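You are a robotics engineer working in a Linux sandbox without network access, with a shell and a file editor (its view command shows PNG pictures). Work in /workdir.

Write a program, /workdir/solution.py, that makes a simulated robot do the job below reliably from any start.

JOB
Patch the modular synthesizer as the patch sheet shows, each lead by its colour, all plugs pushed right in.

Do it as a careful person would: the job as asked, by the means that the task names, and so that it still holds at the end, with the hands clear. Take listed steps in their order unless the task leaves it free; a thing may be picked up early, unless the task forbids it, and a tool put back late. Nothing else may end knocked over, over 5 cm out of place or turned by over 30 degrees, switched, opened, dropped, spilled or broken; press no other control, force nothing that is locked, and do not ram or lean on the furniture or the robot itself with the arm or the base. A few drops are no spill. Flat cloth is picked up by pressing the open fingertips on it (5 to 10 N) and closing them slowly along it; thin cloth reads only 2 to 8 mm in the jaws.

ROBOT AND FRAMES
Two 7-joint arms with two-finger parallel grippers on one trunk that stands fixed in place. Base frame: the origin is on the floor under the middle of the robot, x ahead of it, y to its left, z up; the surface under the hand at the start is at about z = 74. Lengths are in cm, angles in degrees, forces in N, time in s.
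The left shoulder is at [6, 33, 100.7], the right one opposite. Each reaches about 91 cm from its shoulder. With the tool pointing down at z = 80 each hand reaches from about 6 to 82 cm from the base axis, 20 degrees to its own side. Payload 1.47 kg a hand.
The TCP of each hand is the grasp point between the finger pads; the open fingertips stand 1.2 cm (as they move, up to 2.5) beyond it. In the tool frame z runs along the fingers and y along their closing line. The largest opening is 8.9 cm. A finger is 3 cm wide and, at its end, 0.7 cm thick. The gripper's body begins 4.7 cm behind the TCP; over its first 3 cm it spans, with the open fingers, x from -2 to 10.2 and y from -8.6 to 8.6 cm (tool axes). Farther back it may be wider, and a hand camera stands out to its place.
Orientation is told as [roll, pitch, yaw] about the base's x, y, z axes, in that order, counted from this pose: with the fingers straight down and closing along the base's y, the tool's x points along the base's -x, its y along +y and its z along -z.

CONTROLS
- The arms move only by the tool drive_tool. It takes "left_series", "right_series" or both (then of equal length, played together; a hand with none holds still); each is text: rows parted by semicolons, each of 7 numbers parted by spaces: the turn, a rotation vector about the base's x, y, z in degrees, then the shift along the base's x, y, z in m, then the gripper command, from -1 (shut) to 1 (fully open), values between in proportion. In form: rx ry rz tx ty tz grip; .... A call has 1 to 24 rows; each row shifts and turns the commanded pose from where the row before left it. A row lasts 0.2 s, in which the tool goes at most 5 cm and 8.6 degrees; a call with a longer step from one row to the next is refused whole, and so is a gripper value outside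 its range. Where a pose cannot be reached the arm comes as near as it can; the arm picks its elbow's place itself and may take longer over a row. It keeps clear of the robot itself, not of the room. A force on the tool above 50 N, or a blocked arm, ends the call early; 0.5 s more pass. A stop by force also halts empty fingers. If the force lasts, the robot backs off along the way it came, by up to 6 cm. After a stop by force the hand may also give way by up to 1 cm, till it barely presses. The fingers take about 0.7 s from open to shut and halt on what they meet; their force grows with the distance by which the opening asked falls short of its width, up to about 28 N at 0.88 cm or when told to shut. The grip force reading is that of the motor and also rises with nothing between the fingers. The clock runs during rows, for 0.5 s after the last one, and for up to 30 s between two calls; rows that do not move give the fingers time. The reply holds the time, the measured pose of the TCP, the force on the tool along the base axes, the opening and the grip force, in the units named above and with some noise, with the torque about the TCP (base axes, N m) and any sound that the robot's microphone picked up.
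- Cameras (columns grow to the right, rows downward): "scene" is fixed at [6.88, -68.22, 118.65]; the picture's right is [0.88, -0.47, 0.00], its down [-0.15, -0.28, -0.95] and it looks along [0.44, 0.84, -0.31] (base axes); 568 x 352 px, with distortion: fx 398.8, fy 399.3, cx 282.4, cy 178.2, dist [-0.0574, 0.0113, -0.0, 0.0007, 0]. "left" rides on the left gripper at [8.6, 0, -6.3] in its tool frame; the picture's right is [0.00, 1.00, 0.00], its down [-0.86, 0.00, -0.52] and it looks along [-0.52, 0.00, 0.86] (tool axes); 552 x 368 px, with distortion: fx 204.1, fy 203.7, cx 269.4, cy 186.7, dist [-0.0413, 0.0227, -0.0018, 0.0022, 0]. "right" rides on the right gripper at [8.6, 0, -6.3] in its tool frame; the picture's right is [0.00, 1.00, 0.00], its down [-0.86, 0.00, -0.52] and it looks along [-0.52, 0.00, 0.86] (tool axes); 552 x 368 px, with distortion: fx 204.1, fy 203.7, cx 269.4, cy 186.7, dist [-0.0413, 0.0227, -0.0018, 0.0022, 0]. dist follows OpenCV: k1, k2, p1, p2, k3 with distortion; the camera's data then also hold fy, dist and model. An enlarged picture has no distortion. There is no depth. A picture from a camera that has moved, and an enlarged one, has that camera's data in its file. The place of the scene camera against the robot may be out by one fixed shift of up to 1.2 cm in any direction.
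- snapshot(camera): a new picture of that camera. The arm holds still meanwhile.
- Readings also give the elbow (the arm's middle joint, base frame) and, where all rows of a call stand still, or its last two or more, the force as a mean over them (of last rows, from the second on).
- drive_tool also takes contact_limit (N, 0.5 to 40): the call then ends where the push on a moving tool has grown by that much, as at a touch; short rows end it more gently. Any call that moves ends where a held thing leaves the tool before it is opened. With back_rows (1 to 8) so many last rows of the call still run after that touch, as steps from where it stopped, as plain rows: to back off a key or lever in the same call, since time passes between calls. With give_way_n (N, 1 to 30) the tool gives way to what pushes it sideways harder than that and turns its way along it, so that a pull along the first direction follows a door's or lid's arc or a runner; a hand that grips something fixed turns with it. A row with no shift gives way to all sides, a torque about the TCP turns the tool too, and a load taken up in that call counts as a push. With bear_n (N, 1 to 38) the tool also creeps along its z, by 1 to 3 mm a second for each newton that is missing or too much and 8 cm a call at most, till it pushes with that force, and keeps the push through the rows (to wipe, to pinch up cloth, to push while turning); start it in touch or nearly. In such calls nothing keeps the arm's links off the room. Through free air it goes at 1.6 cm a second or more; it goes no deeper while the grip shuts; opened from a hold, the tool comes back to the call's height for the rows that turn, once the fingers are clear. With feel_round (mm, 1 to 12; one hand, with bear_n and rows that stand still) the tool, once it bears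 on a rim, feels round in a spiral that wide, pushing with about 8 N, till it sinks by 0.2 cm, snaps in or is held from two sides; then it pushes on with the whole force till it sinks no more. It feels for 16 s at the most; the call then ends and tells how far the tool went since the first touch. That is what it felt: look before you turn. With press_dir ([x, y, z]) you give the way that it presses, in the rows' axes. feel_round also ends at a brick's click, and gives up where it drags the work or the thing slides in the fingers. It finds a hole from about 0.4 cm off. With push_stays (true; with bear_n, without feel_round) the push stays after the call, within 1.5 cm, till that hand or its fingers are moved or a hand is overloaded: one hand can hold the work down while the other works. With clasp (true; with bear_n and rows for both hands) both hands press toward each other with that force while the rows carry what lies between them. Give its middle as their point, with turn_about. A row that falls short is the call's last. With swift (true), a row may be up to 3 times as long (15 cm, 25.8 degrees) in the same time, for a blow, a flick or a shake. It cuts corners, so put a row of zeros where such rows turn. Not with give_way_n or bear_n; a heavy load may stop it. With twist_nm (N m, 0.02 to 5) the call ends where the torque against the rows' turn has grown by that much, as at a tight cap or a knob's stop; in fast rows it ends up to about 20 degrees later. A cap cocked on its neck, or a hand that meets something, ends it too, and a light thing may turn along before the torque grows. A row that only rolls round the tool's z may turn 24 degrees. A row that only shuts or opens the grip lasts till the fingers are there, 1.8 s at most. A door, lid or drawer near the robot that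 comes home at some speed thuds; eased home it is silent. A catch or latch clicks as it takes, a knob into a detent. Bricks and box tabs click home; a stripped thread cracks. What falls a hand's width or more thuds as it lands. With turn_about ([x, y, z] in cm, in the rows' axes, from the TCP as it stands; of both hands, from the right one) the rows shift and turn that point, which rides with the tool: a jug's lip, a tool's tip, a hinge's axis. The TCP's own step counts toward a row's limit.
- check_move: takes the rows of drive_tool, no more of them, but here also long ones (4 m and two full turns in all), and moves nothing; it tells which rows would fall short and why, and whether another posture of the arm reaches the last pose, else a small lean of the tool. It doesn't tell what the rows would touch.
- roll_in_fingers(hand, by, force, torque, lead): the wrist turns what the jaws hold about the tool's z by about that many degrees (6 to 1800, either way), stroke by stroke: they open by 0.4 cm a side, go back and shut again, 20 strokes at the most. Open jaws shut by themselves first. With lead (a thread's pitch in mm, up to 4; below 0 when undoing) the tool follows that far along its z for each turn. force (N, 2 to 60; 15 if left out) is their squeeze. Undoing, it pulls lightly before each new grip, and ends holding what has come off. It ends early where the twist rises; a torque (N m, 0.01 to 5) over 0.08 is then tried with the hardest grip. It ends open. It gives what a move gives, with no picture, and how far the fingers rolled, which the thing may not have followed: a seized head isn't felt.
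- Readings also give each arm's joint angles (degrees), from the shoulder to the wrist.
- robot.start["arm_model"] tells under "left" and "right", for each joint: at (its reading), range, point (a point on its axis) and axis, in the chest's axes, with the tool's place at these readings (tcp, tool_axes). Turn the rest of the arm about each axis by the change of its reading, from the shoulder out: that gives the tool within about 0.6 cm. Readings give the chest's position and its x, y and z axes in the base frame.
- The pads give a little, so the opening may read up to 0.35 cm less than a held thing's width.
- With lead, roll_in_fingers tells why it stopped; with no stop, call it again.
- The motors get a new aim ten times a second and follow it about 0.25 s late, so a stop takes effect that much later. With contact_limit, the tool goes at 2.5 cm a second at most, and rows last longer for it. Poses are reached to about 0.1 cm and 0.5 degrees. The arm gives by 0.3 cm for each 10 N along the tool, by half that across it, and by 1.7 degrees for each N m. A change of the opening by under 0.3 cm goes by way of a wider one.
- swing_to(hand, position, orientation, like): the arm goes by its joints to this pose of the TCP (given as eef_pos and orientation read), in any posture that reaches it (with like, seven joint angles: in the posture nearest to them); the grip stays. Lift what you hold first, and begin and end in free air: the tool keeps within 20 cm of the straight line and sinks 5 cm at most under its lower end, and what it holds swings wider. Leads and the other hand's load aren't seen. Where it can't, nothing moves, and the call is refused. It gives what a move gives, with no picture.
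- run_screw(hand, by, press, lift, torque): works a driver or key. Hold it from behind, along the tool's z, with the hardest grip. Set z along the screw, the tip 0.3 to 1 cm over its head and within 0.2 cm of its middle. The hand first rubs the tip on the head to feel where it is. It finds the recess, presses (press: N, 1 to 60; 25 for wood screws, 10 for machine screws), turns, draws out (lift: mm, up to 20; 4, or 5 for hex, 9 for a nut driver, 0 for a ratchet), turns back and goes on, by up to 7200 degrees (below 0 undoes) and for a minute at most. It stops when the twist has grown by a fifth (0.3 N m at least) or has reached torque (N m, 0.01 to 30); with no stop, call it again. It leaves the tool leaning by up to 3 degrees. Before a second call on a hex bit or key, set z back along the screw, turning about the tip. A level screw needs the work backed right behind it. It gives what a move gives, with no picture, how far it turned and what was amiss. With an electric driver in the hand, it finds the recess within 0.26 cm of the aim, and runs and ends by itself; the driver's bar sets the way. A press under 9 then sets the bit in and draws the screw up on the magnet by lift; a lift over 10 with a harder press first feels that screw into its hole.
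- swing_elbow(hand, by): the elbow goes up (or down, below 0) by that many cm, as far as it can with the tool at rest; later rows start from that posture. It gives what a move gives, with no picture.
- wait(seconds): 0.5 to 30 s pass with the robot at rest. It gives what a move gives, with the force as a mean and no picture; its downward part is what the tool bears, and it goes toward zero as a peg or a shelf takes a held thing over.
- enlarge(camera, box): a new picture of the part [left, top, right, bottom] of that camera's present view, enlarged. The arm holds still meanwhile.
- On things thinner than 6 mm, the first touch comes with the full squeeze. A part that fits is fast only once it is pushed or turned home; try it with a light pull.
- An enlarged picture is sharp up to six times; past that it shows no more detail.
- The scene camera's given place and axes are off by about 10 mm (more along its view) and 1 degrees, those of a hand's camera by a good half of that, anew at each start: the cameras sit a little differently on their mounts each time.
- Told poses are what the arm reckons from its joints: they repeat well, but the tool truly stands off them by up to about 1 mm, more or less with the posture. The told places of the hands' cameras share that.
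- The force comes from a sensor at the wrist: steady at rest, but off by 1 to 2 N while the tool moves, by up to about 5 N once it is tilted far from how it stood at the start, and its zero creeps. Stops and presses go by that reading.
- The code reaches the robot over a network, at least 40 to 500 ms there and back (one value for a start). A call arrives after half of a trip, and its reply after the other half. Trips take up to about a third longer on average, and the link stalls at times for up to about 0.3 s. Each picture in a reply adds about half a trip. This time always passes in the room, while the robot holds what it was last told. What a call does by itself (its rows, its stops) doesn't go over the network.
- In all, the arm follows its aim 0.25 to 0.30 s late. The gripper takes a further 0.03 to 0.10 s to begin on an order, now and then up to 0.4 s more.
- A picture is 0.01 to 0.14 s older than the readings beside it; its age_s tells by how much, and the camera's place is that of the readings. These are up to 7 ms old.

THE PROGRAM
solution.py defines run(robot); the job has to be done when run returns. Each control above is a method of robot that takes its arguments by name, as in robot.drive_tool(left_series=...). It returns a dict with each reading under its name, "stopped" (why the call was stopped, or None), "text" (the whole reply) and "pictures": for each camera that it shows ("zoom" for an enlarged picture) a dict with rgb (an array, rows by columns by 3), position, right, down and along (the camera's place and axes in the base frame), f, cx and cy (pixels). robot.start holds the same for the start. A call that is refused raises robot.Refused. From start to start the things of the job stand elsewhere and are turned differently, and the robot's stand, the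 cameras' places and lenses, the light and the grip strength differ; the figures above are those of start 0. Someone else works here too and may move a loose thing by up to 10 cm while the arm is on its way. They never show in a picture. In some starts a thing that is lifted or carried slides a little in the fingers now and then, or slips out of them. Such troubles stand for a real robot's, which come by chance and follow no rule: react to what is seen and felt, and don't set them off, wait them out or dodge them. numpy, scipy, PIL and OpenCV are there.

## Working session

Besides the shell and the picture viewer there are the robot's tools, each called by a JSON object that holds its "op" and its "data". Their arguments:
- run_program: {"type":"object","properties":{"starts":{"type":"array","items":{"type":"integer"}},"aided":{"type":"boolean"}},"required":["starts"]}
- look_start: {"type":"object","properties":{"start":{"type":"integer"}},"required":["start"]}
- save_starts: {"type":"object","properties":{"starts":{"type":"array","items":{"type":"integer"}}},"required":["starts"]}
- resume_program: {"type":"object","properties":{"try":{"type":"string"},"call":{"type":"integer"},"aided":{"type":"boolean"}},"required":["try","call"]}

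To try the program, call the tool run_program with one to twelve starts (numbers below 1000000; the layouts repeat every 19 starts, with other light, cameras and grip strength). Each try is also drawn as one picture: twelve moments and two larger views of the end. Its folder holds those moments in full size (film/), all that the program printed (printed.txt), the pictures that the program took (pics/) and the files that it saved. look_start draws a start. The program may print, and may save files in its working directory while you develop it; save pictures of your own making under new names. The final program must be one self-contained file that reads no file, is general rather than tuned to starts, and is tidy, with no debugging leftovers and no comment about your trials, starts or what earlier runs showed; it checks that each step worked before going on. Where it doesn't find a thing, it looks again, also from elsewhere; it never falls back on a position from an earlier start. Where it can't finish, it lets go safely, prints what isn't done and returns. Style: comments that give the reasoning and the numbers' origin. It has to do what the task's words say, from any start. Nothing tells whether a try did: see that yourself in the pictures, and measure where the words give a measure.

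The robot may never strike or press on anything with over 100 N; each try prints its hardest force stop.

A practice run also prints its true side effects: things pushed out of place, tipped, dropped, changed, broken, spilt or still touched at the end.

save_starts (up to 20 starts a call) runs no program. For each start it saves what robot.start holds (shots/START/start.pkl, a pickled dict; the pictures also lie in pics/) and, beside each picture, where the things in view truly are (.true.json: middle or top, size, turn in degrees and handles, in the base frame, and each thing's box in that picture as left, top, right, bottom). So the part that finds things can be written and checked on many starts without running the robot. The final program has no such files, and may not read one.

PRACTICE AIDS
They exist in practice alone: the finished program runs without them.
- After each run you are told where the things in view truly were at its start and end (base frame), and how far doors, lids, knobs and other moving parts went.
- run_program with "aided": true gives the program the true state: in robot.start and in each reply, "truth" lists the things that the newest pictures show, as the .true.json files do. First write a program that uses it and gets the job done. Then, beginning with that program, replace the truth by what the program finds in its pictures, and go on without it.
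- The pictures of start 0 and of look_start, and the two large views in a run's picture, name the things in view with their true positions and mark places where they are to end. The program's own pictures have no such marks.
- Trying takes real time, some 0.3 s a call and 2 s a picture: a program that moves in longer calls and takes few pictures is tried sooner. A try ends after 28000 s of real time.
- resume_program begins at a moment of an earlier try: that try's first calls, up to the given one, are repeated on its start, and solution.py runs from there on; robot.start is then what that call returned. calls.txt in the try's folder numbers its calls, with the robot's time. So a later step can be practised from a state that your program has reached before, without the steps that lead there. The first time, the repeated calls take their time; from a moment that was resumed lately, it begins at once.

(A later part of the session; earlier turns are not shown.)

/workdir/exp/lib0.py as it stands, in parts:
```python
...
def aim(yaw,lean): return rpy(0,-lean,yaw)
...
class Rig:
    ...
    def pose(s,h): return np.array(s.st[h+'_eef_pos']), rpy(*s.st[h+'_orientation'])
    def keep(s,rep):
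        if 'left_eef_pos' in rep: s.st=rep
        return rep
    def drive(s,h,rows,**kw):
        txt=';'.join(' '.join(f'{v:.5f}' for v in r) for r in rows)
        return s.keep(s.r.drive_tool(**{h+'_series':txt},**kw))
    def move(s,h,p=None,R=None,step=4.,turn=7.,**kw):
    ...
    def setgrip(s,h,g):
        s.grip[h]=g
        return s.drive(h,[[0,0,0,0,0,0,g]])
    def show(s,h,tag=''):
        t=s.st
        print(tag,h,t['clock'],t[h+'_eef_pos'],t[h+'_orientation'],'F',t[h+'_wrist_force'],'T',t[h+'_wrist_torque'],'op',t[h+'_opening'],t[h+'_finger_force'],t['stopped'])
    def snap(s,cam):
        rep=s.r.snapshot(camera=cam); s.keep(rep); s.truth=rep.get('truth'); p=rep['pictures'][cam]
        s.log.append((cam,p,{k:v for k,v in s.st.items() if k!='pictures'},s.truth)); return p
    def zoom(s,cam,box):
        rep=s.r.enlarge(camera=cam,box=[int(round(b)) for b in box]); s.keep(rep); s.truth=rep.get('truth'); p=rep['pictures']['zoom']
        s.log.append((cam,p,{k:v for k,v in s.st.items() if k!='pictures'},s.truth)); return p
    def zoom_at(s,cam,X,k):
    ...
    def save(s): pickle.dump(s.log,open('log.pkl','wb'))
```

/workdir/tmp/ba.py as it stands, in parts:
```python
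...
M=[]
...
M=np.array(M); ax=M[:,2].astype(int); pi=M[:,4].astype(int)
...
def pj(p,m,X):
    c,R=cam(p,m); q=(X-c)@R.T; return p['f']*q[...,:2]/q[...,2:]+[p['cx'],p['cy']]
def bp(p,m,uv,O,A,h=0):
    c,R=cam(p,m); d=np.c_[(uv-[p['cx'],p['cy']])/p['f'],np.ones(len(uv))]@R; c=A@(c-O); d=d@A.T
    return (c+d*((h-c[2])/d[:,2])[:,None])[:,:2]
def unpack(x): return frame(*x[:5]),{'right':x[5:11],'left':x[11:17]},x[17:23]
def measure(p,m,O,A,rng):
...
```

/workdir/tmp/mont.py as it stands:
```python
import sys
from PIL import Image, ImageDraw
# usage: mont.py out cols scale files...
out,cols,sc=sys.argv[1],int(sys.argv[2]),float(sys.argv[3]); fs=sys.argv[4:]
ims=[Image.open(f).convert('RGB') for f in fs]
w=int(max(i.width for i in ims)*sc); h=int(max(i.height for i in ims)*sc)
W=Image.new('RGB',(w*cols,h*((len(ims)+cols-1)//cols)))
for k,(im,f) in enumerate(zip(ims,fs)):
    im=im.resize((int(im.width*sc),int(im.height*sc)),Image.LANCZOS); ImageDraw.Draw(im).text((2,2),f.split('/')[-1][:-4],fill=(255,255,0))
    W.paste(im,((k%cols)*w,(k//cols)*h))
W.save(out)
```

View /workdir/tmp/m.png

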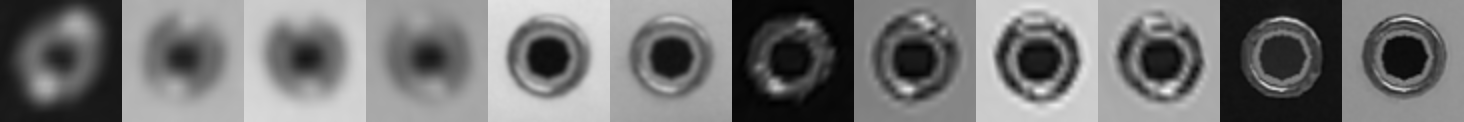

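```bash
cd /workdir; cat >> exp/lib0.py <<'E'
def frame(x,y,z,yaw,tilt=24):
    c,s=np.cos(np.radians(yaw)),np.sin(np.radians(yaw)); ct,st=np.cos(np.radians(tilt)),np.sin(np.radians(tilt))
    f=np.array([c,s,0]); return np.array([x,y,z]),np.array([[s,-c,0],f*st+[0,0,ct],-f*ct+[0,0,st]])
def plugs(g,col):
    return [(t['centre'],t.get('yaw'),t.get('tilt')) for t in g.truth if t['name']==col+' mini plug']
CAM=np.array([8.6,0,-6.3]); 
def view(g,h,X,dist,yaw,lean,k,off=25):
    R=aim(yaw,lean); d=R@np.array([-np.sin(np.radians(off)),0,np.cos(np.radians(off))])
    p=np.array(X)-d*dist-R@CAM
    g.move(h,p,R); g.keep(g.r.wait(seconds=0.5))
    g.zoom_at(h,X,k)
def grab(g,h,c,yaw,lean,back):
    g.grip[h]=-0.4
    a=np.array([np.cos(np.radians(yaw)),np.sin(np.radians(yaw)),0]); R=aim(yaw,lean)
    tip=np.array(c)+a*2.6
    p=tip-a*back-R@[1.5,0,2.49]; p[2]=80
    g.move(h,p,R); p[2]=77.4; g.move(h,p,R); g.move(h,p,R)
    p[2]=76; g.move(h,p,R,step=0.15,contact_limit=2)
    g.setgrip(h,-1); g.show(h,'shut')
    p,R=g.pose(h)
    return R.T@(tip-p),R.T@a
E
cat > exp/e4.py <<'E'
def run(robot):
    g=Rig(robot); h='right'
    O,A=frame(50.36,14.70,80.295,-1.77)
    c=np.array([40.1,-1.2,74.5])
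    view(g,h,c,17,-4,-5,6,10)
    tip,ax=grab(g,h,c,-4,25,3.9)
    print(tip,ax)
    p,R=g.pose(h); g.move(h,p+[0,0,7])
    R=aim(-1.77,1); J=O+A[0]*10.5
    def at(n): return J+A[2]*n-R@tip
    g.move(h,at(2),R); g.move(h,at(1),R); g.move(h,at(0.4),R)
    g.zoom_at(h,J,5); g.zoom_at('scene',J,6); print(plugs(g,'blue'))
    def log():
        p,Rn=g.pose(h); print('tip',(A@(p+Rn@tip-J)).round(2),'F',(A@g.st[h+'_wrist_force']).round(1),g.st[h+'_opening'],g.st['stopped'],[k for k in g.st if 'sound' in k or 'heard' in k], g.st.get('sound'))
    log()
    for k in range(22):
        g.drive(h,[[0,0,0,*(-A[2]*0.001),-1]]); log()
        if k in(10,16): g.zoom_at('scene',J,6)
        if A[2]@g.st[h+'_wrist_force']>22: break
    g.zoom_at(h,J,5); g.zoom_at('scene',J,6); print(plugs(g,'blue'))
    g.setgrip(h,-0.55); log()
    p,R=g.pose(h); g.move(h,p+[-2,0,6])
    g.zoom_at('scene',J,6);g.zoom_at('scene',J,3); print(plugs(g,'blue'))
    g.grip[h]=1
    view(g,h,J+[-6,0,-4],25,0,0,1.5,15)
    g.save()
E
cat exp/lib0.py exp/e4.py > solution.py
```

```text
(no output)
```

{"op": "run_program", "data": {"starts": [0], "aided": true}}

```text
start 0: the program ran to its end; ended at 38 s after 47 calls; force stops 0; side effects: none; picture: runs/006_start0/film.png
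truly, at the start (base frame, cm): yellow synth lead middle [41.3, 40.6, 74.3]; yellow mini plug middle [48.0, 46.1, 74.5], turned -66.0 degrees; yellow mini plug middle [50.8, 42.5, 74.5], turned -66.0 degrees; red synth lead middle [32.0, 13.6, 74.3]; red mini plug middle [41.1, 17.3, 74.5], turned -81.0 degrees; red mini plug middle [40.6, 12.7, 74.5], turned -81.0 degrees; blue synth lead middle [30.7, 1.6, 74.3]; blue mini plug middle [39.2, 3.3, 74.5], turned -94.0 degrees; blue mini plug middle [40.1, -1.2, 74.5], turned -94.0 degrees; green synth lead middle [42.2, -18.5, 74.3]; green mini plug middle [51.9, -19.5, 74.5], turned -109.0 degrees; green mini plug middle [49.4, -23.3, 74.5], turned -108.0 degrees; amplifier offset knob middle [51.7, -0.9, 85.9], turned to 25.0 degrees (shut -140.0, open 140.0); amplifier gain knob middle [51.8, 3.3, 85.9], turned to -40.0 degrees (shut -140.0, open 140.0); envelope decay knob middle [51.9, 8.7, 85.9], turned to 70.0 degrees (shut -140.0, open 140.0); filter resonance knob middle [52.1, 14.1, 85.9], turned to 25.0 degrees (shut -140.0, open 140.0)
truly, at the end (base frame, cm): yellow synth lead middle [41.3, 40.6, 74.3]; yellow mini plug middle [48.0, 46.1, 74.5], turned -66.0 degrees; yellow mini plug middle [50.8, 42.5, 74.5], turned -66.0 degrees; red synth lead middle [32.0, 13.6, 74.3]; red mini plug middle [41.1, 17.3, 74.5], turned -81.0 degrees; red mini plug middle [40.6, 12.7, 74.5], turned -81.0 degrees; blue synth lead middle [38.5, 5.9, 80.3]; blue mini plug middle [44.8, 5.3, 74.9], turned -94.0 degrees; blue mini plug middle [48.7, 4.3, 80.7], turned -92.0 degrees; green synth lead middle [42.2, -18.5, 74.3]; green mini plug middle [51.9, -19.5, 74.5], turned -109.0 degrees; green mini plug middle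 [49.4, -23.3, 74.5], turned -108.0 degrees; amplifier gain knob middle [51.8, 3.3, 85.9], turned to -40.0 degrees (shut -140.0, open 140.0); envelope decay knob middle [52.0, 8.7, 85.9], turned to 70.0 degrees (shut -140.0, open 140.0); amplifier offset knob middle [51.7, -0.9, 85.9], turned to 25.0 degrees (shut -140.0, open 140.0); filter resonance knob middle [52.1, 14.1, 85.9], turned to 25.0 degrees (shut -140.0, open 140.0)
truly, parts that move: amplifier offset knob turns from -140 (shut) to 140 (open) degrees: 25 at the start, 25 to 25 on the way, 25 at the end; amplifier gain knob turns from -140 (shut) to 140 (open) degrees: -40 at the start, -40 to -40 on the way, -40 at the end; envelope decay knob turns from -140 (shut) to 140 (open) degrees: 70 at the start, 70 to 70 on the way, 70 at the end; filter resonance knob turns from -140 (shut) to 140 (open) degrees: 25 at the start, 25 to 25 on the way, 25 at the end
stopped stopped in row 6 (right hand): the force on the tool changed by as much as was asked; the commanded pose now lies on the row's line, as far along as the tool got
shut right 9.3 [39.09, -1.14, 76.91] [-0.1, -25.2, -4.0] F [0.2, 0.2, 0.3] T [0.02, 0.0, 0.01] op 1.06 28.2 None
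[-2.24185847  0.01709006  3.71840678] [-9.04827052e-01  7.43124675e-04  4.25778643e-01]
[([44.6, 5.2, 74.9], -95.0, 73), ([47.3, 4.3, 81.6], -92.0, 66)]
tip [-0.08  0.09  0.42] F [ 0.2 -0.2  0. ] 1.06 None [] None
tip [ 0.02 -0.06  0.26] F [ 0.1 -0.2  0. ] 1.06 None [] None
tip [-0.06 -0.01  0.22] F [ 0.  -0.1 -0. ] 1.06 None [] None
tip [-0.   -0.01  0.13] F [ 0.1 -0.1 -0.2] 1.06 None [] None
tip [0.02 0.03 0.03] F [ 0.2 -0.2 -0.1] 1.06 None [] None
tip [-0.07 -0.05 -0.04] F [ 0.1 -0.2  0.1] 1.06 None [] None
tip [-0.02 -0.03 -0.11] F [-0.2 -0.7  0.7] 1.06 None [] None
tip [-0.05 -0.1  -0.19] F [ 0.2 -1.8  1.7] 1.06 None [] None
tip [-0.04 -0.15 -0.35] F [-0.1 -2.3  1.6] 1.06 None [] None
tip [-0.04 -0.15 -0.36] F [-0.  -2.5  1.9] 1.06 None [] None
tip [-0.05 -0.13 -0.47] F [ 0.4 -2.1  2.5] 1.06 None [] None
tip [-0.06 -0.12 -0.62] F [ 0.3 -2.3  2.4] 1.06 None [] None
tip [-0.04 -0.12 -0.75] F [ 0.2 -2.5  2.4] 1.06 None [] None
tip [-0.04 -0.11 -0.77] F [ 0.5 -2.4  2.3] 1.06 None [] None
tip [-0.06 -0.12 -0.83] F [ 0.9 -2.   4.2] 1.06 None [] None
tip [-0.05 -0.12 -0.86] F [ 1.4 -1.8  4.8] 1.06 None [] None
tip [-0.07 -0.11 -0.86] F [ 0.8 -2.1  5.8] 1.06 None [] None
tip [-0.05 -0.1  -0.98] F [ 2.5 -0.4  8. ] 1.06 None [] None
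tip [-0.06 -0.1  -1.01] F [ 2.9 -0.3  9. ] 1.06 None [] None
tip [-0.06 -0.11 -1.07] F [ 2.8 -0.3 10.2] 1.06 None [] None
tip [-0.07 -0.11 -1.09] F [ 2.8 -0.4 11.1] 1.06 None [] None
tip [-0.07 -0.12 -1.23] F [ 2.8 -0.3 10.4] 1.06 None [] None
tip [-0.08 -0.12 -1.23] F [ 3.4 -0.5 11.4] 1.06 None [] None
[([44.8, 5.3, 74.9], -93.0, 73), ([48.8, 4.3, 80.8], -92.0, 64)]
tip [-0.08 -0.1  -1.22] F [-0.4  0.3  0.6] 1.98 None [] None
[([44.8, 5.3, 74.9], -94.0, 73), ([48.7, 4.3, 80.7], -92.0, 66)]
```

```bash
cd /workdir; P=runs/006_start0/pics; head -12 runs/006_start0/printed.txt | cut -c1-150; python3 tmp/mont.py tmp/m.png 3 1 $(ls $P/*zoom.png | sed -n '1,3p;5,10p')
```

```text
stopped stopped in row 6 (right hand): the force on the tool changed by as much as was asked; the commanded pose now lies on the row's line, as far al
shut right 9.3 [39.09, -1.14, 76.91] [-0.1, -25.2, -4.0] F [0.2, 0.2, 0.3] T [0.02, 0.0, 0.01] op 1.06 28.2 None
[-2.24185847  0.01709006  3.71840678] [-9.04827052e-01  7.43124675e-04  4.25778643e-01]
[([44.6, 5.2, 74.9], -95.0, 73), ([47.3, 4.3, 81.6], -92.0, 66)]
tip [-0.08  0.09  0.42] F [ 0.2 -0.2  0. ] 1.06 None [] None
tip [ 0.02 -0.06  0.26] F [ 0.1 -0.2  0. ] 1.06 None [] None
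tip [-0.06 -0.01  0.22] F [ 0.  -0.1 -0. ] 1.06 None [] None
tip [-0.   -0.01  0.13] F [ 0.1 -0.1 -0.2] 1.06 None [] None
tip [0.02 0.03 0.03] F [ 0.2 -0.2 -0.1] 1.06 None [] None
tip [-0.07 -0.05 -0.04] F [ 0.1 -0.2  0.1] 1.06 None [] None
tip [-0.02 -0.03 -0.11] F [-0.2 -0.7  0.7] 1.06 None [] None
tip [-0.05 -0.1  -0.19] F [ 0.2 -1.8  1.7] 1.06 None [] None
```

View /workdir/tmp/m.png

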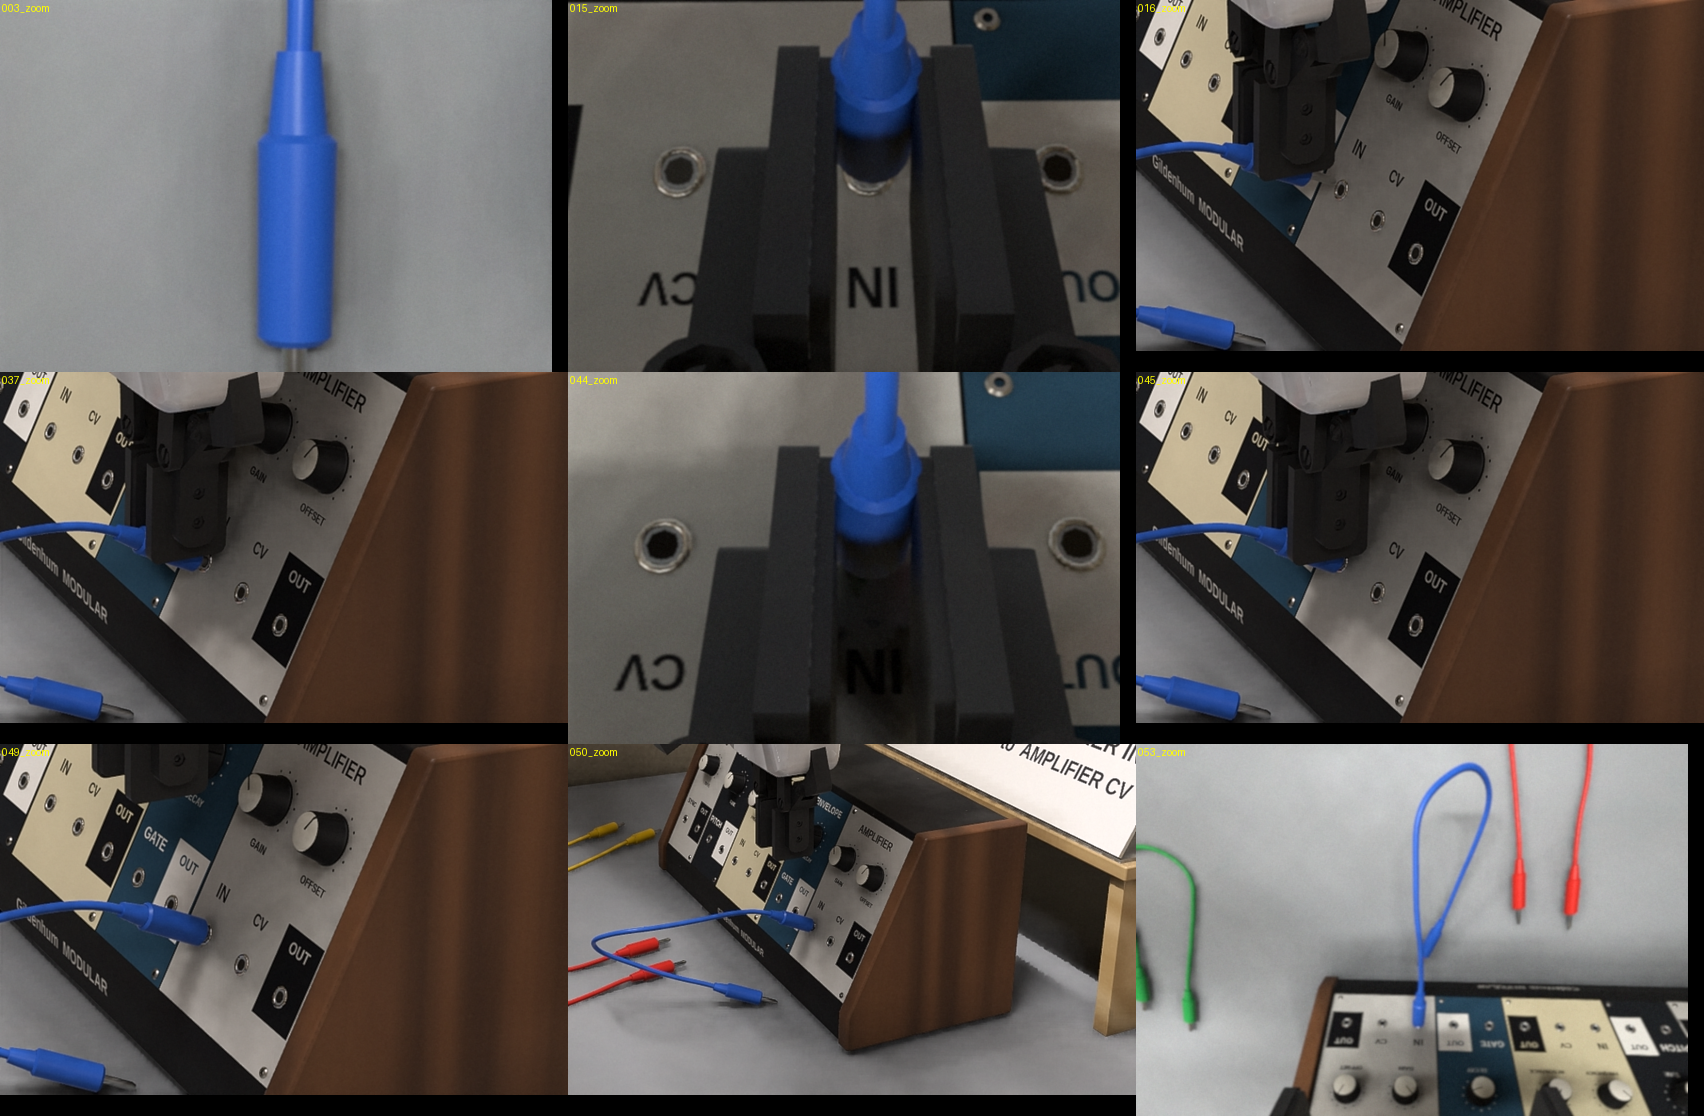

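```bash
cd /workdir; cat > tmp/plugdim.py <<'E'
import sys; sys.path.insert(0,'tmp')
from ba import *
from PIL import Image
x=np.load('tmp/x0.npy'); (O,A),mm,dm=unpack(x)
L6=pickle.load(open('runs/006_start0/log.pkl','rb')); L2=pickle.load(open('runs/004_start0/log.pkl','rb'))
out=[]
for p,c,yaw in((L6[0][1],[40.1,-1.2,74.5],-4),(L6[-1][1],[41.1,17.3,74.5],9),(L6[-1][1],[40.6,12.7,74.5],9)):
    a=np.array([np.cos(np.radians(yaw)),np.sin(np.radians(yaw)),0]); b=np.cross([0,0,1],a); k=100
    S,U=np.meshgrid(np.arange(-4,4,1/k),np.arange(1,-1,-1/k)); uv=pj(p,mm['right'],np.array(c)+S[...,None]*a+U[...,None]*b).astype(np.float32)
    im=cv2.remap(p['rgb'],uv[...,0],uv[...,1],cv2.INTER_CUBIC)
    for s in range(-8,8): cv2.line(im,(400+s*50,0),(400+s*50,20 if s%2 else 40),(255,255,0))
    out.append(im)
z=cv2.resize(L6[-3][1]['rgb'][140:230,110:260],(800,480),interpolation=cv2.INTER_CUBIC)
Image.fromarray(np.hstack([np.vstack(out),np.vstack([z,np.zeros((120,800,3),np.uint8)])])).save('tmp/m.png')
E
python3 tmp/plugdim.py
```

```text
(no output)
```

View /workdir/tmp/m.png

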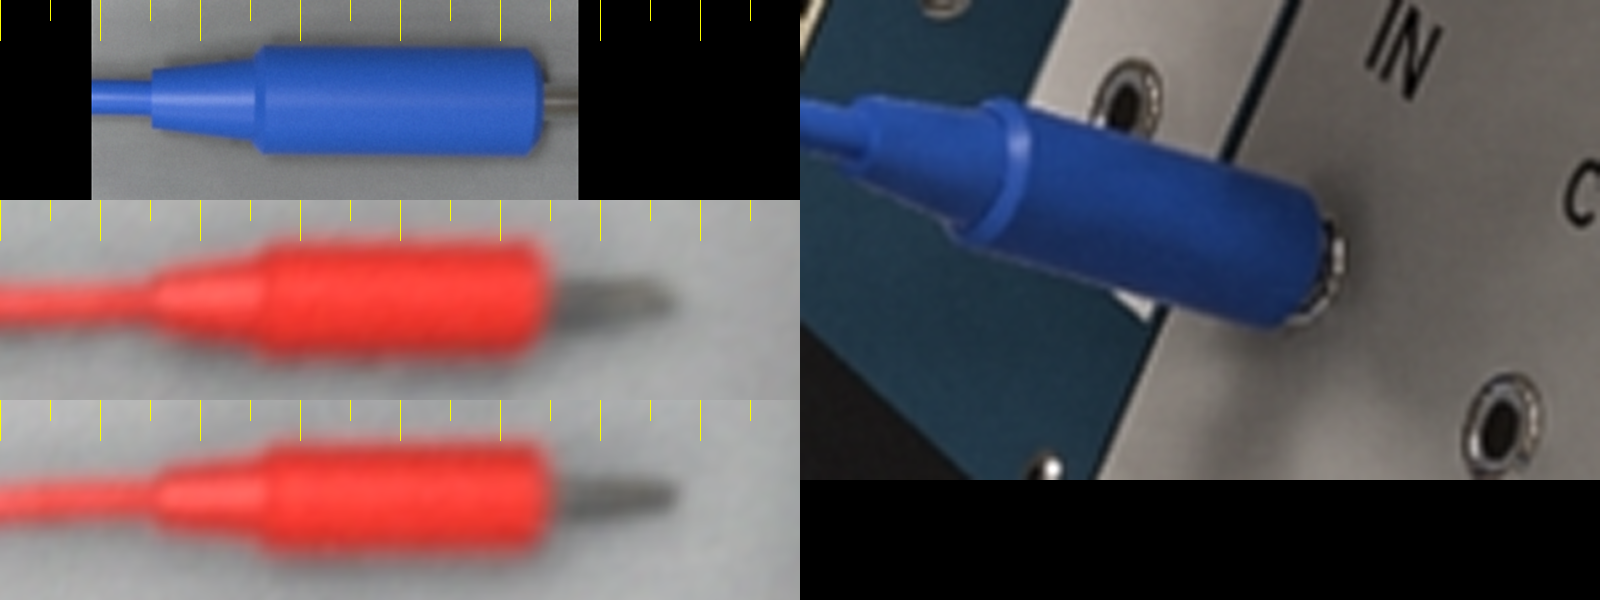

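```bash
cd /workdir; sed -i 's/tip=np.array(c)+a\*2.6/tip=np.array(c)+a*2.76/' exp/lib0.py; cat > exp/e5.py <<'E'
def run(robot):
    g=Rig(robot); h='right'
    O,A=frame(50.33,14.70,80.17,-1.77)
    c=np.array([39.2,3.3,74.53])
    tip,ax=grab(g,h,c,-4,25,4.35)
    p,R=g.pose(h); g.move(h,p+[0,0,7])
    R=aim(-1.77,1); J=O+A[0]*1.5
    def at(n,s=0,u=0): return J+A[2]*n+A[0]*s+A[1]*u-R@tip
    def log(t=''):
        p,Rn=g.pose(h); print(t,(A@(p+Rn@tip-J)).round(2),(A@g.st[h+'_wrist_force']).round(1),g.st[h+'_opening'],(g.st['stopped'] or '')[:60], [l for l in g.st['text'].split('\n') if not l.startswith(('left','right','chest','clock','stopped'))] or '')
    def chk(): g.zoom_at('scene',J,3); print(plugs(g,'blue'))
    g.move(h,at(2),R); g.move(h,at(1),R); g.move(h,at(0.3),R); log('start'); chk()
    g.drive(h,[[0,0,0,*(-A[2]*0.001),-1]]*8); log()
    for k in range(16):
        g.drive(h,[[0,0,0,*(-A[2]*0.0015),-1]]); log()
        if A[2]@g.st[h+'_wrist_force']>24: break
    chk()
    for k in range(14):
        g.drive(h,[[0,0,0,*(A[2]*0.0025),-1]]); log('pull')
    chk()
    for s,u in((.2,0),(-.2,0),(0,.2),(0,-.2),(.3,0),(-.3,0),(0,.3),(0,-.3)):
        g.move(h,at(.6,s,u),R); g.move(h,at(.3,s,u),R); log('from')
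        g.drive(h,[[0,0,0,*(-A[2]*0.001),-1]]*10,contact_limit=6); log('  to')
        g.drive(h,[[0,0,0,*(A[2]*0.003),-1]]*4)
    chk()
    g.move(h,at(.6,.3,.25),R); g.move(h,at(.1,.3,.25),R); log('from')
    g.drive(h,[[0,0,0,0,0,0,-1]]*2,bear_n=14,feel_round=5,press_dir=[float(v) for v in -A[2]]); log('feel')
    chk()
    g.save()
E
cat exp/lib0.py exp/e5.py > solution.py
```

```text
(no output)
```

{"op": "run_program", "data": {"starts": [0], "aided": true}}

```text
start 0: the program ran to its end; ended at 103 s after 80 calls; force stops 0; side effects: modular is still touched; picture: runs/007_start0/film.png
truly, at the start (base frame, cm): yellow synth lead middle [41.3, 40.6, 74.3]; yellow mini plug middle [48.0, 46.1, 74.5], turned -66.0 degrees; yellow mini plug middle [50.8, 42.5, 74.5], turned -66.0 degrees; red synth lead middle [32.0, 13.6, 74.3]; red mini plug middle [41.1, 17.3, 74.5], turned -81.0 degrees; red mini plug middle [40.6, 12.7, 74.5], turned -81.0 degrees; blue synth lead middle [30.7, 1.6, 74.3]; blue mini plug middle [39.2, 3.3, 74.5], turned -94.0 degrees; blue mini plug middle [40.1, -1.2, 74.5], turned -94.0 degrees; green synth lead middle [42.2, -18.5, 74.3]; green mini plug middle [51.9, -19.5, 74.5], turned -109.0 degrees; green mini plug middle [49.4, -23.3, 74.5], turned -108.0 degrees; amplifier offset knob middle [51.7, -0.9, 85.9], turned to 25.0 degrees (shut -140.0, open 140.0); amplifier gain knob middle [51.8, 3.3, 85.9], turned to -40.0 degrees (shut -140.0, open 140.0); envelope decay knob middle [51.9, 8.7, 85.9], turned to 70.0 degrees (shut -140.0, open 140.0); filter resonance knob middle [52.1, 14.1, 85.9], turned to 25.0 degrees (shut -140.0, open 140.0)
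truly, at the end (base frame, cm): yellow synth lead middle [41.3, 40.6, 74.3]; yellow mini plug middle [48.0, 46.1, 74.5], turned -66.0 degrees; yellow mini plug middle [50.8, 42.5, 74.5], turned -66.0 degrees; red synth lead middle [31.9, 13.6, 74.3]; red mini plug middle [41.1, 17.3, 74.5], turned -81.0 degrees; red mini plug middle [40.6, 12.7, 74.5], turned -81.0 degrees; blue synth lead middle [36.4, 10.5, 74.4]; blue mini plug middle [46.2, 13.2, 74.5], turned -96.0 degrees; blue mini plug middle [41.1, -0.2, 74.5], turned -150.0 degrees; green synth lead middle [42.2, -18.5, 74.3]; green mini plug middle [51.9, -19.5, 74.5], turned -109.0 degrees; green mini plug middle [49.4, -23.3, 74.5], turned -108.0 degrees; filter resonance knob middle [52.1, 14.1, 85.9], turned to 25.0 degrees (shut -140.0, open 140.0); envelope decay knob middle [52.0, 8.7, 85.9], turned to 70.0 degrees (shut -140.0, open 140.0); filter frequency knob middle [52.2, 18.2, 85.9], turned to -40.0 degrees (shut -140.0, open 140.0); modular synthesizer middle [55.9, 14.5, 82.0], turned -92.0 degrees
truly, parts that move: amplifier offset knob turns from -140 (shut) to 140 (open) degrees: 25 at the start, 25 to 25 on the way, 25 at the end; amplifier gain knob turns from -140 (shut) to 140 (open) degrees: -40 at the start, -40 to -40 on the way, -40 at the end; envelope decay knob turns from -140 (shut) to 140 (open) degrees: 70 at the start, 70 to 70 on the way, 70 at the end; filter resonance knob turns from -140 (shut) to 140 (open) degrees: 25 at the start, 25 to 25 on the way, 25 at the end; filter frequency knob turns from -140 (shut) to 140 (open) degrees: -40 at the start, -40 to -40 on the way, -40 at the end
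.99] [-1.2 -0.8  2. ] 1.06  
 [-0.06 -0.08 -1.06] [0.6 0.4 5.3] 1.06  
 [-0.06 -0.1  -1.09] [0.9 0.5 6.3] 1.06  
 [-0.06 -0.08 -1.2 ] [1.6 0.2 7.7] 1.06  
 [-0.08 -0.07 -1.43] [1.4 0.3 6.9] 1.06  
 [-0.07 -0.08 -1.5 ] [0.8 0.  6.9] 1.06  ['heard: snap']
 [-0.08 -0.09 -1.63] [2.1 0.9 9. ] 1.06  
 [-0.09 -0.1  -1.64] [ 3.5  1.7 11.7] 1.06  
 [-0.1  -0.1  -1.63] [ 3.8  1.3 12.9] 1.06  
 [-0.13 -0.11 -1.65] [ 6.1  2.5 16.8] 1.1  
 [-0.13 -0.12 -1.65] [ 6.7  2.4 18.2] 1.1  
 [-0.13 -0.09 -1.64] [ 9.3  3.3 23.1] 1.1  
 [-0.13 -0.1  -1.64] [ 9.8  4.4 25.5] 1.1  
[([49.2, 13.3, 80.6], -92.0, 66), ([40.9, -0.5, 74.6], -161.0, 87)]
pull [-0.13 -0.1  -1.64] [ 7.2  3.4 20.6] 1.1  
pull [-0.13 -0.09 -1.64] [ 4.3  2.1 15.6] 1.1  
pull [-0.13 -0.09 -1.65] [ 3.9  1.5 12.1] 1.1  
pull [-0.13 -0.1  -1.64] [1.6 0.6 7.2] 1.1  
pull [-0.11 -0.07 -1.64] [-0.4 -0.3  2.5] 1.1  
pull [-0.04 -0.03 -1.65] [-2.3 -1.5 -2.2] 1.06  
pull [ 0.02  0.02 -1.62] [-3.4 -1.7 -6.7] 1.1  
pull [ 0.06  0.04 -1.43] [-3.8 -1.6 -7.7] 1.1  
pull [ 0.08  0.1  -1.25] [-4.1 -1.5 -8.2] 1.1  
pull [-0.03 -0.07 -0.46] [ 0.2 -0.4  0.1] 1.06  ['heard: pop']
pull [-0.09 -0.09 -0.2 ] [-0.1  0.1 -0. ] 0.0 stopped in row 1 (right hand): the held thing left the tool; 
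pull [-0.08 -0.1   0.08] [ 0.2  0.1 -0.2] 0.0  
pull [-0.06 -0.06  0.32] [ 0.2  0.2 -0.1] 0.0  
pull [-0.08 -0.02  0.58] [-0.2 -0.3 -0.3] 0.0  
[([47.9, 13.3, 80.4], -91.0, 81), ([40.9, -0.5, 74.5], -157.0, 90)]
from [ 0.2  -0.06  0.25] [ 0.  -0.3 -0.1] 0.0  
  to [ 0.14  0.01 -0.72] [-0.  -0.1 -0.2] 0.0  
from [-0.18  0.    0.31] [ 0.1 -0.  -0.2] 0.0  
  to [-0.16  0.01 -0.71] [ 0.3  0.1 -0.1] 0.0  
from [0.04 0.2  0.31] [-0.1  0.1  0. ] 0.0  
  to [-0.01  0.23 -0.62] [ 0.1 -0.1 -0. ] 0.0  
from [ 0.01 -0.29  0.31] [-0.4 -0.1  0.8] 0.0  
  to [-0.   -0.29 -0.76] [ 0.2 -0.  -0.2] 0.0  
from [0.28 0.03 0.29] [-0.1  0.1 -0. ] 0.0  
  to [ 0.25  0.04 -0.67] [-0.  -0.  -0.2] 0.0  
from [-0.25  0.12  0.3 ] [-0.   0.1 -0.1] 0.0  
  to [-0.35  0.05 -0.65] [-0.2  0.3 -0.1] 0.0  
from [-0.05  0.35  0.41] [ 0.1 -0.1 -0.2] 0.0  
  to [-0.05  0.31 -0.65] [-0.1 -0.1 -0.2] 0.0  
from [-0.03 -0.25  0.26] [ 0.2 -0.  -0.2] 0.0  
  to [-0.07 -0.26 -0.7 ] [ 0.1 -0.  -0.1] 0.0  
[([47.9, 13.3, 80.3], -91.0, 85), ([40.9, -0.5, 74.5], -157.0, 90)]
from [0.3  0.26 0.02] [-0.  -0.1 -0.2] 0.0  
feel [ 0.46  0.92 -1.7 ] [-2.8  0.7  9.2] 0.0  ['the right tool went since the first touch: [0.24, -0.24, 0.55]']
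[([46.2, 13.2, 74.5], -96.0, 90), ([41.1, -0.2, 74.5], -150.0, 90)]
```

```bash
cd /workdir; head -30 runs/007_start0/printed.txt | cut -c1-170
```

```text
stopped stopped in row 5 (right hand): the force on the tool changed by as much as was asked; the commanded pose now lies on the row's line, as far along as the tool got
shut right 6.7 [37.93, 3.35, 76.91] [0.2, -24.6, -4.3] F [0.4, 0.1, 0.2] T [-0.03, 0.01, -0.01] op 1.1 28.2 None
start [ 0.04 -0.04  0.26] [-0.  -0.2 -0.2] 1.06  
[([47.5, 13.2, 81.4], -91.0, 67), ([40.7, -0.6, 74.6], -156.0, 85)]
 [-0.07 -0.09 -0.43] [-1.2 -0.7  0.7] 1.06  
 [-0.07 -0.07 -0.54] [-1.8 -0.8  1.5] 1.06  
 [-0.05 -0.07 -0.65] [-1.2 -0.   2.8] 1.06  
 [-0.04 -0.08 -0.84] [-1.9 -0.   2.5] 1.06  
 [-0.07 -0.08 -0.99] [-1.2 -0.8  2. ] 1.06  
 [-0.06 -0.08 -1.06] [0.6 0.4 5.3] 1.06  
 [-0.06 -0.1  -1.09] [0.9 0.5 6.3] 1.06  
 [-0.06 -0.08 -1.2 ] [1.6 0.2 7.7] 1.06  
 [-0.08 -0.07 -1.43] [1.4 0.3 6.9] 1.06  
 [-0.07 -0.08 -1.5 ] [0.8 0.  6.9] 1.06  ['heard: snap']
 [-0.08 -0.09 -1.63] [2.1 0.9 9. ] 1.06  
 [-0.09 -0.1  -1.64] [ 3.5  1.7 11.7] 1.06  
 [-0.1  -0.1  -1.63] [ 3.8  1.3 12.9] 1.06  
 [-0.13 -0.11 -1.65] [ 6.1  2.5 16.8] 1.1  
 [-0.13 -0.12 -1.65] [ 6.7  2.4 18.2] 1.1  
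 [-0.13 -0.09 -1.64] [ 9.3  3.3 23.1] 1.1  
 [-0.13 -0.1  -1.64] [ 9.8  4.4 25.5] 1.1  
[([49.2, 13.3, 80.6], -92.0, 66), ([40.9, -0.5, 74.6], -161.0, 87)]
pull [-0.13 -0.1  -1.64] [ 7.2  3.4 20.6] 1.1  
pull [-0.13 -0.09 -1.64] [ 4.3  2.1 15.6] 1.1  
pull [-0.13 -0.09 -1.65] [ 3.9  1.5 12.1] 1.1  
pull [-0.13 -0.1  -1.64] [1.6 0.6 7.2] 1.1  
pull [-0.11 -0.07 -1.64] [-0.4 -0.3  2.5] 1.1  
pull [-0.04 -0.03 -1.65] [-2.3 -1.5 -2.2] 1.06  
pull [ 0.02  0.02 -1.62] [-3.4 -1.7 -6.7] 1.1  
pull [ 0.06  0.04 -1.43] [-3.8 -1.6 -7.7] 1.1  
```

```bash
cd /workdir; cat > tmp/ba3.py <<'E'
import sys; sys.path.insert(0,'tmp')
from ba import *
import ba
for l in L: l[1]['rgb']=255*(l[1]['rgb']/255.)**2.2*2
x=np.load('tmp/x0.npy'); (O,A),mm,dm=unpack(x); obs=[measure(l[1],mm[l[0]],O,A,.3) for l in L]
def res(x,zfix,use,split=False):
    (O,A),mm,dm=unpack(x); out=[]
    for n,(l,(i,uv)) in enumerate(zip(L,obs)):
        if n not in use: continue
        su=bp(l[1],mm[l[0]],uv,O,A); out.append(su[np.arange(len(i)),ax[i]]-M[i,ax[i]]-dm[pi[i]]*M[i,5])
    return out if split else np.r_[np.concatenate(out),x[5:17]*.02,(dm[4]+.005)*10,(x[4]-24)*10,zfix*(x[2]-80.07)*100]
for zf,use in((0,range(22)),(1,range(22)),(0,range(11)),(0,range(11,22)),(1,range(11)),(1,range(11,22)),(1,(3,4,5,10)),(1,(14,15,16,21))):
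    r=least_squares(res,x,loss='soft_l1',f_scale=.05,args=(zf,use)); print(zf,r.x[:17].round(2),round(r.fun.std(),3))
    if zf and len(use)==22: print(r.x[17:])
E
python3 tmp/ba3.py
```

```text
0 [50.34 14.7  80.24 -1.75 24.   -0.34 -0.16 -1.48 -0.21 -0.01 -0.07 -0.35  0.26  0.08 -0.39  0.25 -0.33] 0.032
1 [50.29 14.71 80.07 -1.74 24.   -0.33 -0.21 -1.45 -0.22 -0.02 -0.07 -0.34  0.19  0.11 -0.38  0.25 -0.33] 0.046
[ 0.046  0.136  0.134 -0.009  0.109  0.164]
0 [50.33 14.74 80.09 -1.62 24.   -0.31 -0.28 -1.41 -0.21 -0.07 -0.02 -0.    0.   -0.   -0.    0.   -0.  ] 0.019
0 [50.33 14.64 80.45 -1.95 24.   -0.    0.   -0.   -0.   -0.    0.   -0.37  0.44 -0.04 -0.42  0.35 -0.43] 0.024
1 [50.32 14.75 80.07 -1.62 24.   -0.31 -0.3  -1.4  -0.21 -0.07 -0.02 -0.    0.    0.   -0.    0.   -0.  ] 0.019
1 [50.19 14.66 80.07 -1.94 24.   -0.   -0.   -0.   -0.    0.   -0.   -0.36  0.35  0.01 -0.41  0.34 -0.42] 0.125
1 [50.33 14.73 80.07 -1.69 24.   -0.34 -0.29 -1.39 -0.21 -0.09 -0.08  0.   -0.   -0.   -0.    0.   -0.  ] 0.016
1 [50.26 14.64 80.07 -1.98 24.   -0.   -0.   -0.   -0.    0.   -0.   -0.35  0.39  0.09 -0.76  0.4  -0.46] 0.068
```

```bash
cd /workdir; cat > exp/e6.py <<'E'
def run(robot):
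    g=Rig(robot); h='right'
    def js(t): print(t,g.st[h+'_joint angles'],g.st[h+'_eef_pos'],g.st[h+'_orientation'],g.st[h+'_elbow'],g.st['clock'],g.st['stopped'] or '',g.st.get(h+" joints allow a turn about the tool's z of"))
    g.zoom('scene',[320,40,540,176])
    g.move(h,[42,-20,105],aim(0,0)); js('0')
    for y in (20,35,50,65,80):
        g.move(h,None,aim(y,0)); js(y)
    g.move(h,None,aim(0,0)); js('back')
    q=list(g.st[h+'_joint angles'])
    for like in ([18,-3,0,100,0,80,-160],[40,-10,-40,100,0,80,-160],[-20,-10,60,100,0,80,-160]):
        try:
            g.keep(robot.swing_to(hand=h,position=[42,-20,105],orientation=[0,0,0],like=like)); js('swing')
        except robot.Refused as e: print('refused',e)
    g.keep(robot.swing_to(hand=h,position=[42,-20,105],orientation=[0,0,180],like=[18,-3,0,100,0,80,20])); js('flip')
    g.keep(robot.swing_to(hand=h,position=[42,-10,105],orientation=[0,-45,0],like=[30,-3,0,120,-30,40,-120])); js('sheet')
    g.snap(h); g.zoom_at(h,[83,-3,110],2)
    print(g.st['text'])
    g.save()
E
cat exp/lib0.py exp/e6.py > solution.py
```

```text
(no output)
```

{"op": "run_program", "data": {"starts": [6]}}

```text
start 6: the program ran to its end; ended at 24 s after 15 calls; force stops 0; side effects: none; picture: runs/008_start6/film.png
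truly, at the start (base frame, cm): yellow synth lead middle [44.8, 39.6, 74.3]; yellow mini plug middle [53.1, 37.0, 74.5], turned -123.0 degrees; yellow mini plug middle [51.7, 32.6, 74.5], turned -123.0 degrees; red synth lead middle [36.3, 18.4, 74.3]; red mini plug middle [46.0, 16.8, 74.5], turned -112.0 degrees; red mini plug middle [43.2, 13.2, 74.5], turned -112.0 degrees; blue synth lead middle [35.0, -16.3, 74.3]; blue mini plug middle [43.3, -13.9, 74.5], turned -90.0 degrees; blue mini plug middle [44.5, -18.3, 74.5], turned -90.0 degrees; green synth lead middle [46.6, -25.8, 74.3]; green mini plug middle [56.3, -26.8, 74.5], turned -108.0 degrees; green mini plug middle [53.8, -30.6, 74.5], turned -108.0 degrees; amplifier gain knob middle [55.4, -13.4, 85.9], turned to -40.0 degrees (shut -140.0, open 140.0); amplifier offset knob middle [55.3, -17.6, 85.9], turned to 25.0 degrees (shut -140.0, open 140.0); envelope decay knob middle [55.4, -8.0, 85.9], turned to 70.0 degrees (shut -140.0, open 140.0); lfo rate knob middle [55.7, 13.0, 85.9], turned to -40.0 degrees (shut -140.0, open 140.0)
truly, at the end (base frame, cm): yellow synth lead middle [44.8, 39.6, 74.3]; yellow mini plug middle [53.1, 37.0, 74.5], turned -123.0 degrees; yellow mini plug middle [51.7, 32.6, 74.5], turned -123.0 degrees; red synth lead middle [36.3, 18.4, 74.3]; red mini plug middle [46.0, 16.8, 74.5], turned -112.0 degrees; red mini plug middle [43.2, 13.2, 74.5], turned -112.0 degrees; blue synth lead middle [35.0, -16.3, 74.3]; blue mini plug middle [43.3, -13.9, 74.5], turned -90.0 degrees; blue mini plug middle [44.5, -18.3, 74.5], turned -90.0 degrees; green synth lead middle [46.6, -25.8, 74.3]; green mini plug middle [56.3, -26.8, 74.5], turned -108.0 degrees; green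 mini plug middle [53.8, -30.6, 74.5], turned -108.0 degrees; envelope decay knob middle [55.4, -8.0, 85.9], turned to 70.0 degrees (shut -140.0, open 140.0); amplifier gain knob middle [55.4, -13.4, 85.9], turned to -40.0 degrees (shut -140.0, open 140.0); amplifier offset knob middle [55.3, -17.6, 85.9], turned to 25.0 degrees (shut -140.0, open 140.0); filter resonance knob middle [55.5, -2.6, 85.9], turned to 25.0 degrees (shut -140.0, open 140.0)
truly, parts that move: amplifier gain knob turns from -140 (shut) to 140 (open) degrees: -40 at the start, -40 to -40 on the way, -40 at the end; amplifier offset knob turns from -140 (shut) to 140 (open) degrees: 25 at the start, 25 to 25 on the way, 25 at the end; envelope decay knob turns from -140 (shut) to 140 (open) degrees: 70 at the start, 70 to 70 on the way, 70 at the end; lfo rate knob turns from -140 (shut) to 140 (open) degrees: -40 at the start, -40 to -40 on the way, -40 at the end; filter resonance knob turns from -140 (shut) to 140 (open) degrees: 25 at the start, 25 to 25 on the way, 25 at the end
0 [53.3, -21.6, -27.9, 121.9, -10.2, 77.6, -150.7] [41.99, -19.98, 105.02] [-0.1, 0.0, 0.0] [4.09, -39.69, 129.7] 1.5  [340.0, -80.0]
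20 [56.5, -22.4, -30.4, 122.1, -11.4, 77.6, -169.4] [41.99, -19.99, 105.01] [0.1, -0.1, 19.8] [4.3, -40.32, 129.5] 2.7  [360.0, -60.0]
35 [78.5, -30.1, -46.3, 121.3, -21.6, 81.1, -175.4] [41.96, -20.03, 105.05] [0.0, -0.1, 35.2] [7.38, -45.1, 127.91] 3.9  [360.0, -40.0]
50 [101.3, -47.1, -56.3, 119.2, -37.5, 91.5, -175.4] [41.98, -20.0, 104.99] [0.0, 0.3, 50.1] [14.08, -51.19, 122.82] 5.1  [360.0, -30.0]
65 [119.7, -69.7, -53.9, 116.6, -53.4, 109.5, -175.4] [41.99, -20.01, 105.06] [0.3, -0.4, 65.0] [22.8, -53.79, 113.8] 6.3  [360.0, -10.0]
80 [144.8, -95.1, -38.3, 113.3, -70.4, 138.9, -175.4] [41.99, -20.07, 105.07] [-0.4, 0.0, 79.8] [31.98, -47.41, 102.19] 7.5  [360.0, 0.0]
back [135.4, -86.8, -45.5, 114.1, -64.6, 128.0, -100.5] [41.99, -20.0, 105.04] [0.0, 0.1, 0.2] [29.29, -50.78, 106.01] 10.5  [320.0, -80.0]
swing [43.6, -20.1, -20.0, 122.2, -6.9, 77.0, -153.7] [41.96, -19.98, 104.95] [0.0, 0.1, 0.0] [3.3, -37.99, 129.9] 13.1  None
swing [47.6, -20.7, -23.3, 122.1, -8.2, 77.2, -152.4] [41.95, -19.99, 104.99] [0.0, 0.1, -0.1] [3.61, -38.7, 129.81] 14.0  None
swing [-24.5, -24.3, 36.3, 121.9, 14.5, 78.3, -173.7] [42.03, -20.03, 105.0] [0.1, -0.1, 0.1] [-0.2, -26.8, 129.11] 16.2  None
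flip [17.5, -18.9, 2.0, 122.4, 0.7, 76.3, 19.4] [41.98, -19.95, 104.97] [-0.1, 0.1, 179.9] [1.59, -34.2, 130.1] 20.8  None
sheet [44.2, -32.2, -1.4, 147.0, -49.6, 40.1, -105.4] [41.97, -10.0, 104.93] [-0.1, -45.1, 0.3] [-1.9, -40.89, 128.29] 24.0  None
clock: 24.0
left_eef_pos: [35.46, 16.64, 116.94]
left_orientation: [0.0, 0.0, 0.1]
left_wrist_force: [-0.2, -0.1, 0.1]
left_wrist_torque: [0.01, -0.04, -0.02]
left_opening: 8.89
left_finger_force: 0.1
left_joint angles: [45.9, -24.3, -11.8, 106.3, -4.9, 97.5, -145.5]
left_elbow: [1.6, 39.01, 129.49]
right_eef_pos: [41.97, -10.0, 104.93]
right_orientation: [-0.1, -45.1, 0.3]
right_wrist_force: [-0.2, 0.2, -0.2]
right_wrist_torque: [0.03, -0.07, -0.01]
right_opening: 8.89
right_finger_force: 0.0
right_joint angles: [44.2, -32.2, -1.4, 147.0, -49.6, 40.1, -105.4]
right_elbow: [-1.9, -40.89, 128.29]
chest position: [0.0, 0.02, 100.71]
chest axes: [[1.0, 0.0, 0.0], [0.0, 1.0, 0.0], [0.0, 0.0, 1.0]]
```

```bash
cd /workdir; head -13 runs/008_start6/printed.txt | cut -c1-220;  P=runs/008_start6/pics; python3 tmp/mont.py tmp/m.png 3 1 $(ls $P/*.png | tail -n +4)
```

```text
0 [53.3, -21.6, -27.9, 121.9, -10.2, 77.6, -150.7] [41.99, -19.98, 105.02] [-0.1, 0.0, 0.0] [4.09, -39.69, 129.7] 1.5  [340.0, -80.0]
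20 [56.5, -22.4, -30.4, 122.1, -11.4, 77.6, -169.4] [41.99, -19.99, 105.01] [0.1, -0.1, 19.8] [4.3, -40.32, 129.5] 2.7  [360.0, -60.0]
35 [78.5, -30.1, -46.3, 121.3, -21.6, 81.1, -175.4] [41.96, -20.03, 105.05] [0.0, -0.1, 35.2] [7.38, -45.1, 127.91] 3.9  [360.0, -40.0]
50 [101.3, -47.1, -56.3, 119.2, -37.5, 91.5, -175.4] [41.98, -20.0, 104.99] [0.0, 0.3, 50.1] [14.08, -51.19, 122.82] 5.1  [360.0, -30.0]
65 [119.7, -69.7, -53.9, 116.6, -53.4, 109.5, -175.4] [41.99, -20.01, 105.06] [0.3, -0.4, 65.0] [22.8, -53.79, 113.8] 6.3  [360.0, -10.0]
80 [144.8, -95.1, -38.3, 113.3, -70.4, 138.9, -175.4] [41.99, -20.07, 105.07] [-0.4, 0.0, 79.8] [31.98, -47.41, 102.19] 7.5  [360.0, 0.0]
back [135.4, -86.8, -45.5, 114.1, -64.6, 128.0, -100.5] [41.99, -20.0, 105.04] [0.0, 0.1, 0.2] [29.29, -50.78, 106.01] 10.5  [320.0, -80.0]
swing [43.6, -20.1, -20.0, 122.2, -6.9, 77.0, -153.7] [41.96, -19.98, 104.95] [0.0, 0.1, 0.0] [3.3, -37.99, 129.9] 13.1  None
swing [47.6, -20.7, -23.3, 122.1, -8.2, 77.2, -152.4] [41.95, -19.99, 104.99] [0.0, 0.1, -0.1] [3.61, -38.7, 129.81] 14.0  None
swing [-24.5, -24.3, 36.3, 121.9, 14.5, 78.3, -173.7] [42.03, -20.03, 105.0] [0.1, -0.1, 0.1] [-0.2, -26.8, 129.11] 16.2  None
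flip [17.5, -18.9, 2.0, 122.4, 0.7, 76.3, 19.4] [41.98, -19.95, 104.97] [-0.1, 0.1, 179.9] [1.59, -34.2, 130.1] 20.8  None
sheet [44.2, -32.2, -1.4, 147.0, -49.6, 40.1, -105.4] [41.97, -10.0, 104.93] [-0.1, -45.1, 0.3] [-1.9, -40.89, 128.29] 24.0  None
clock: 24.0
```

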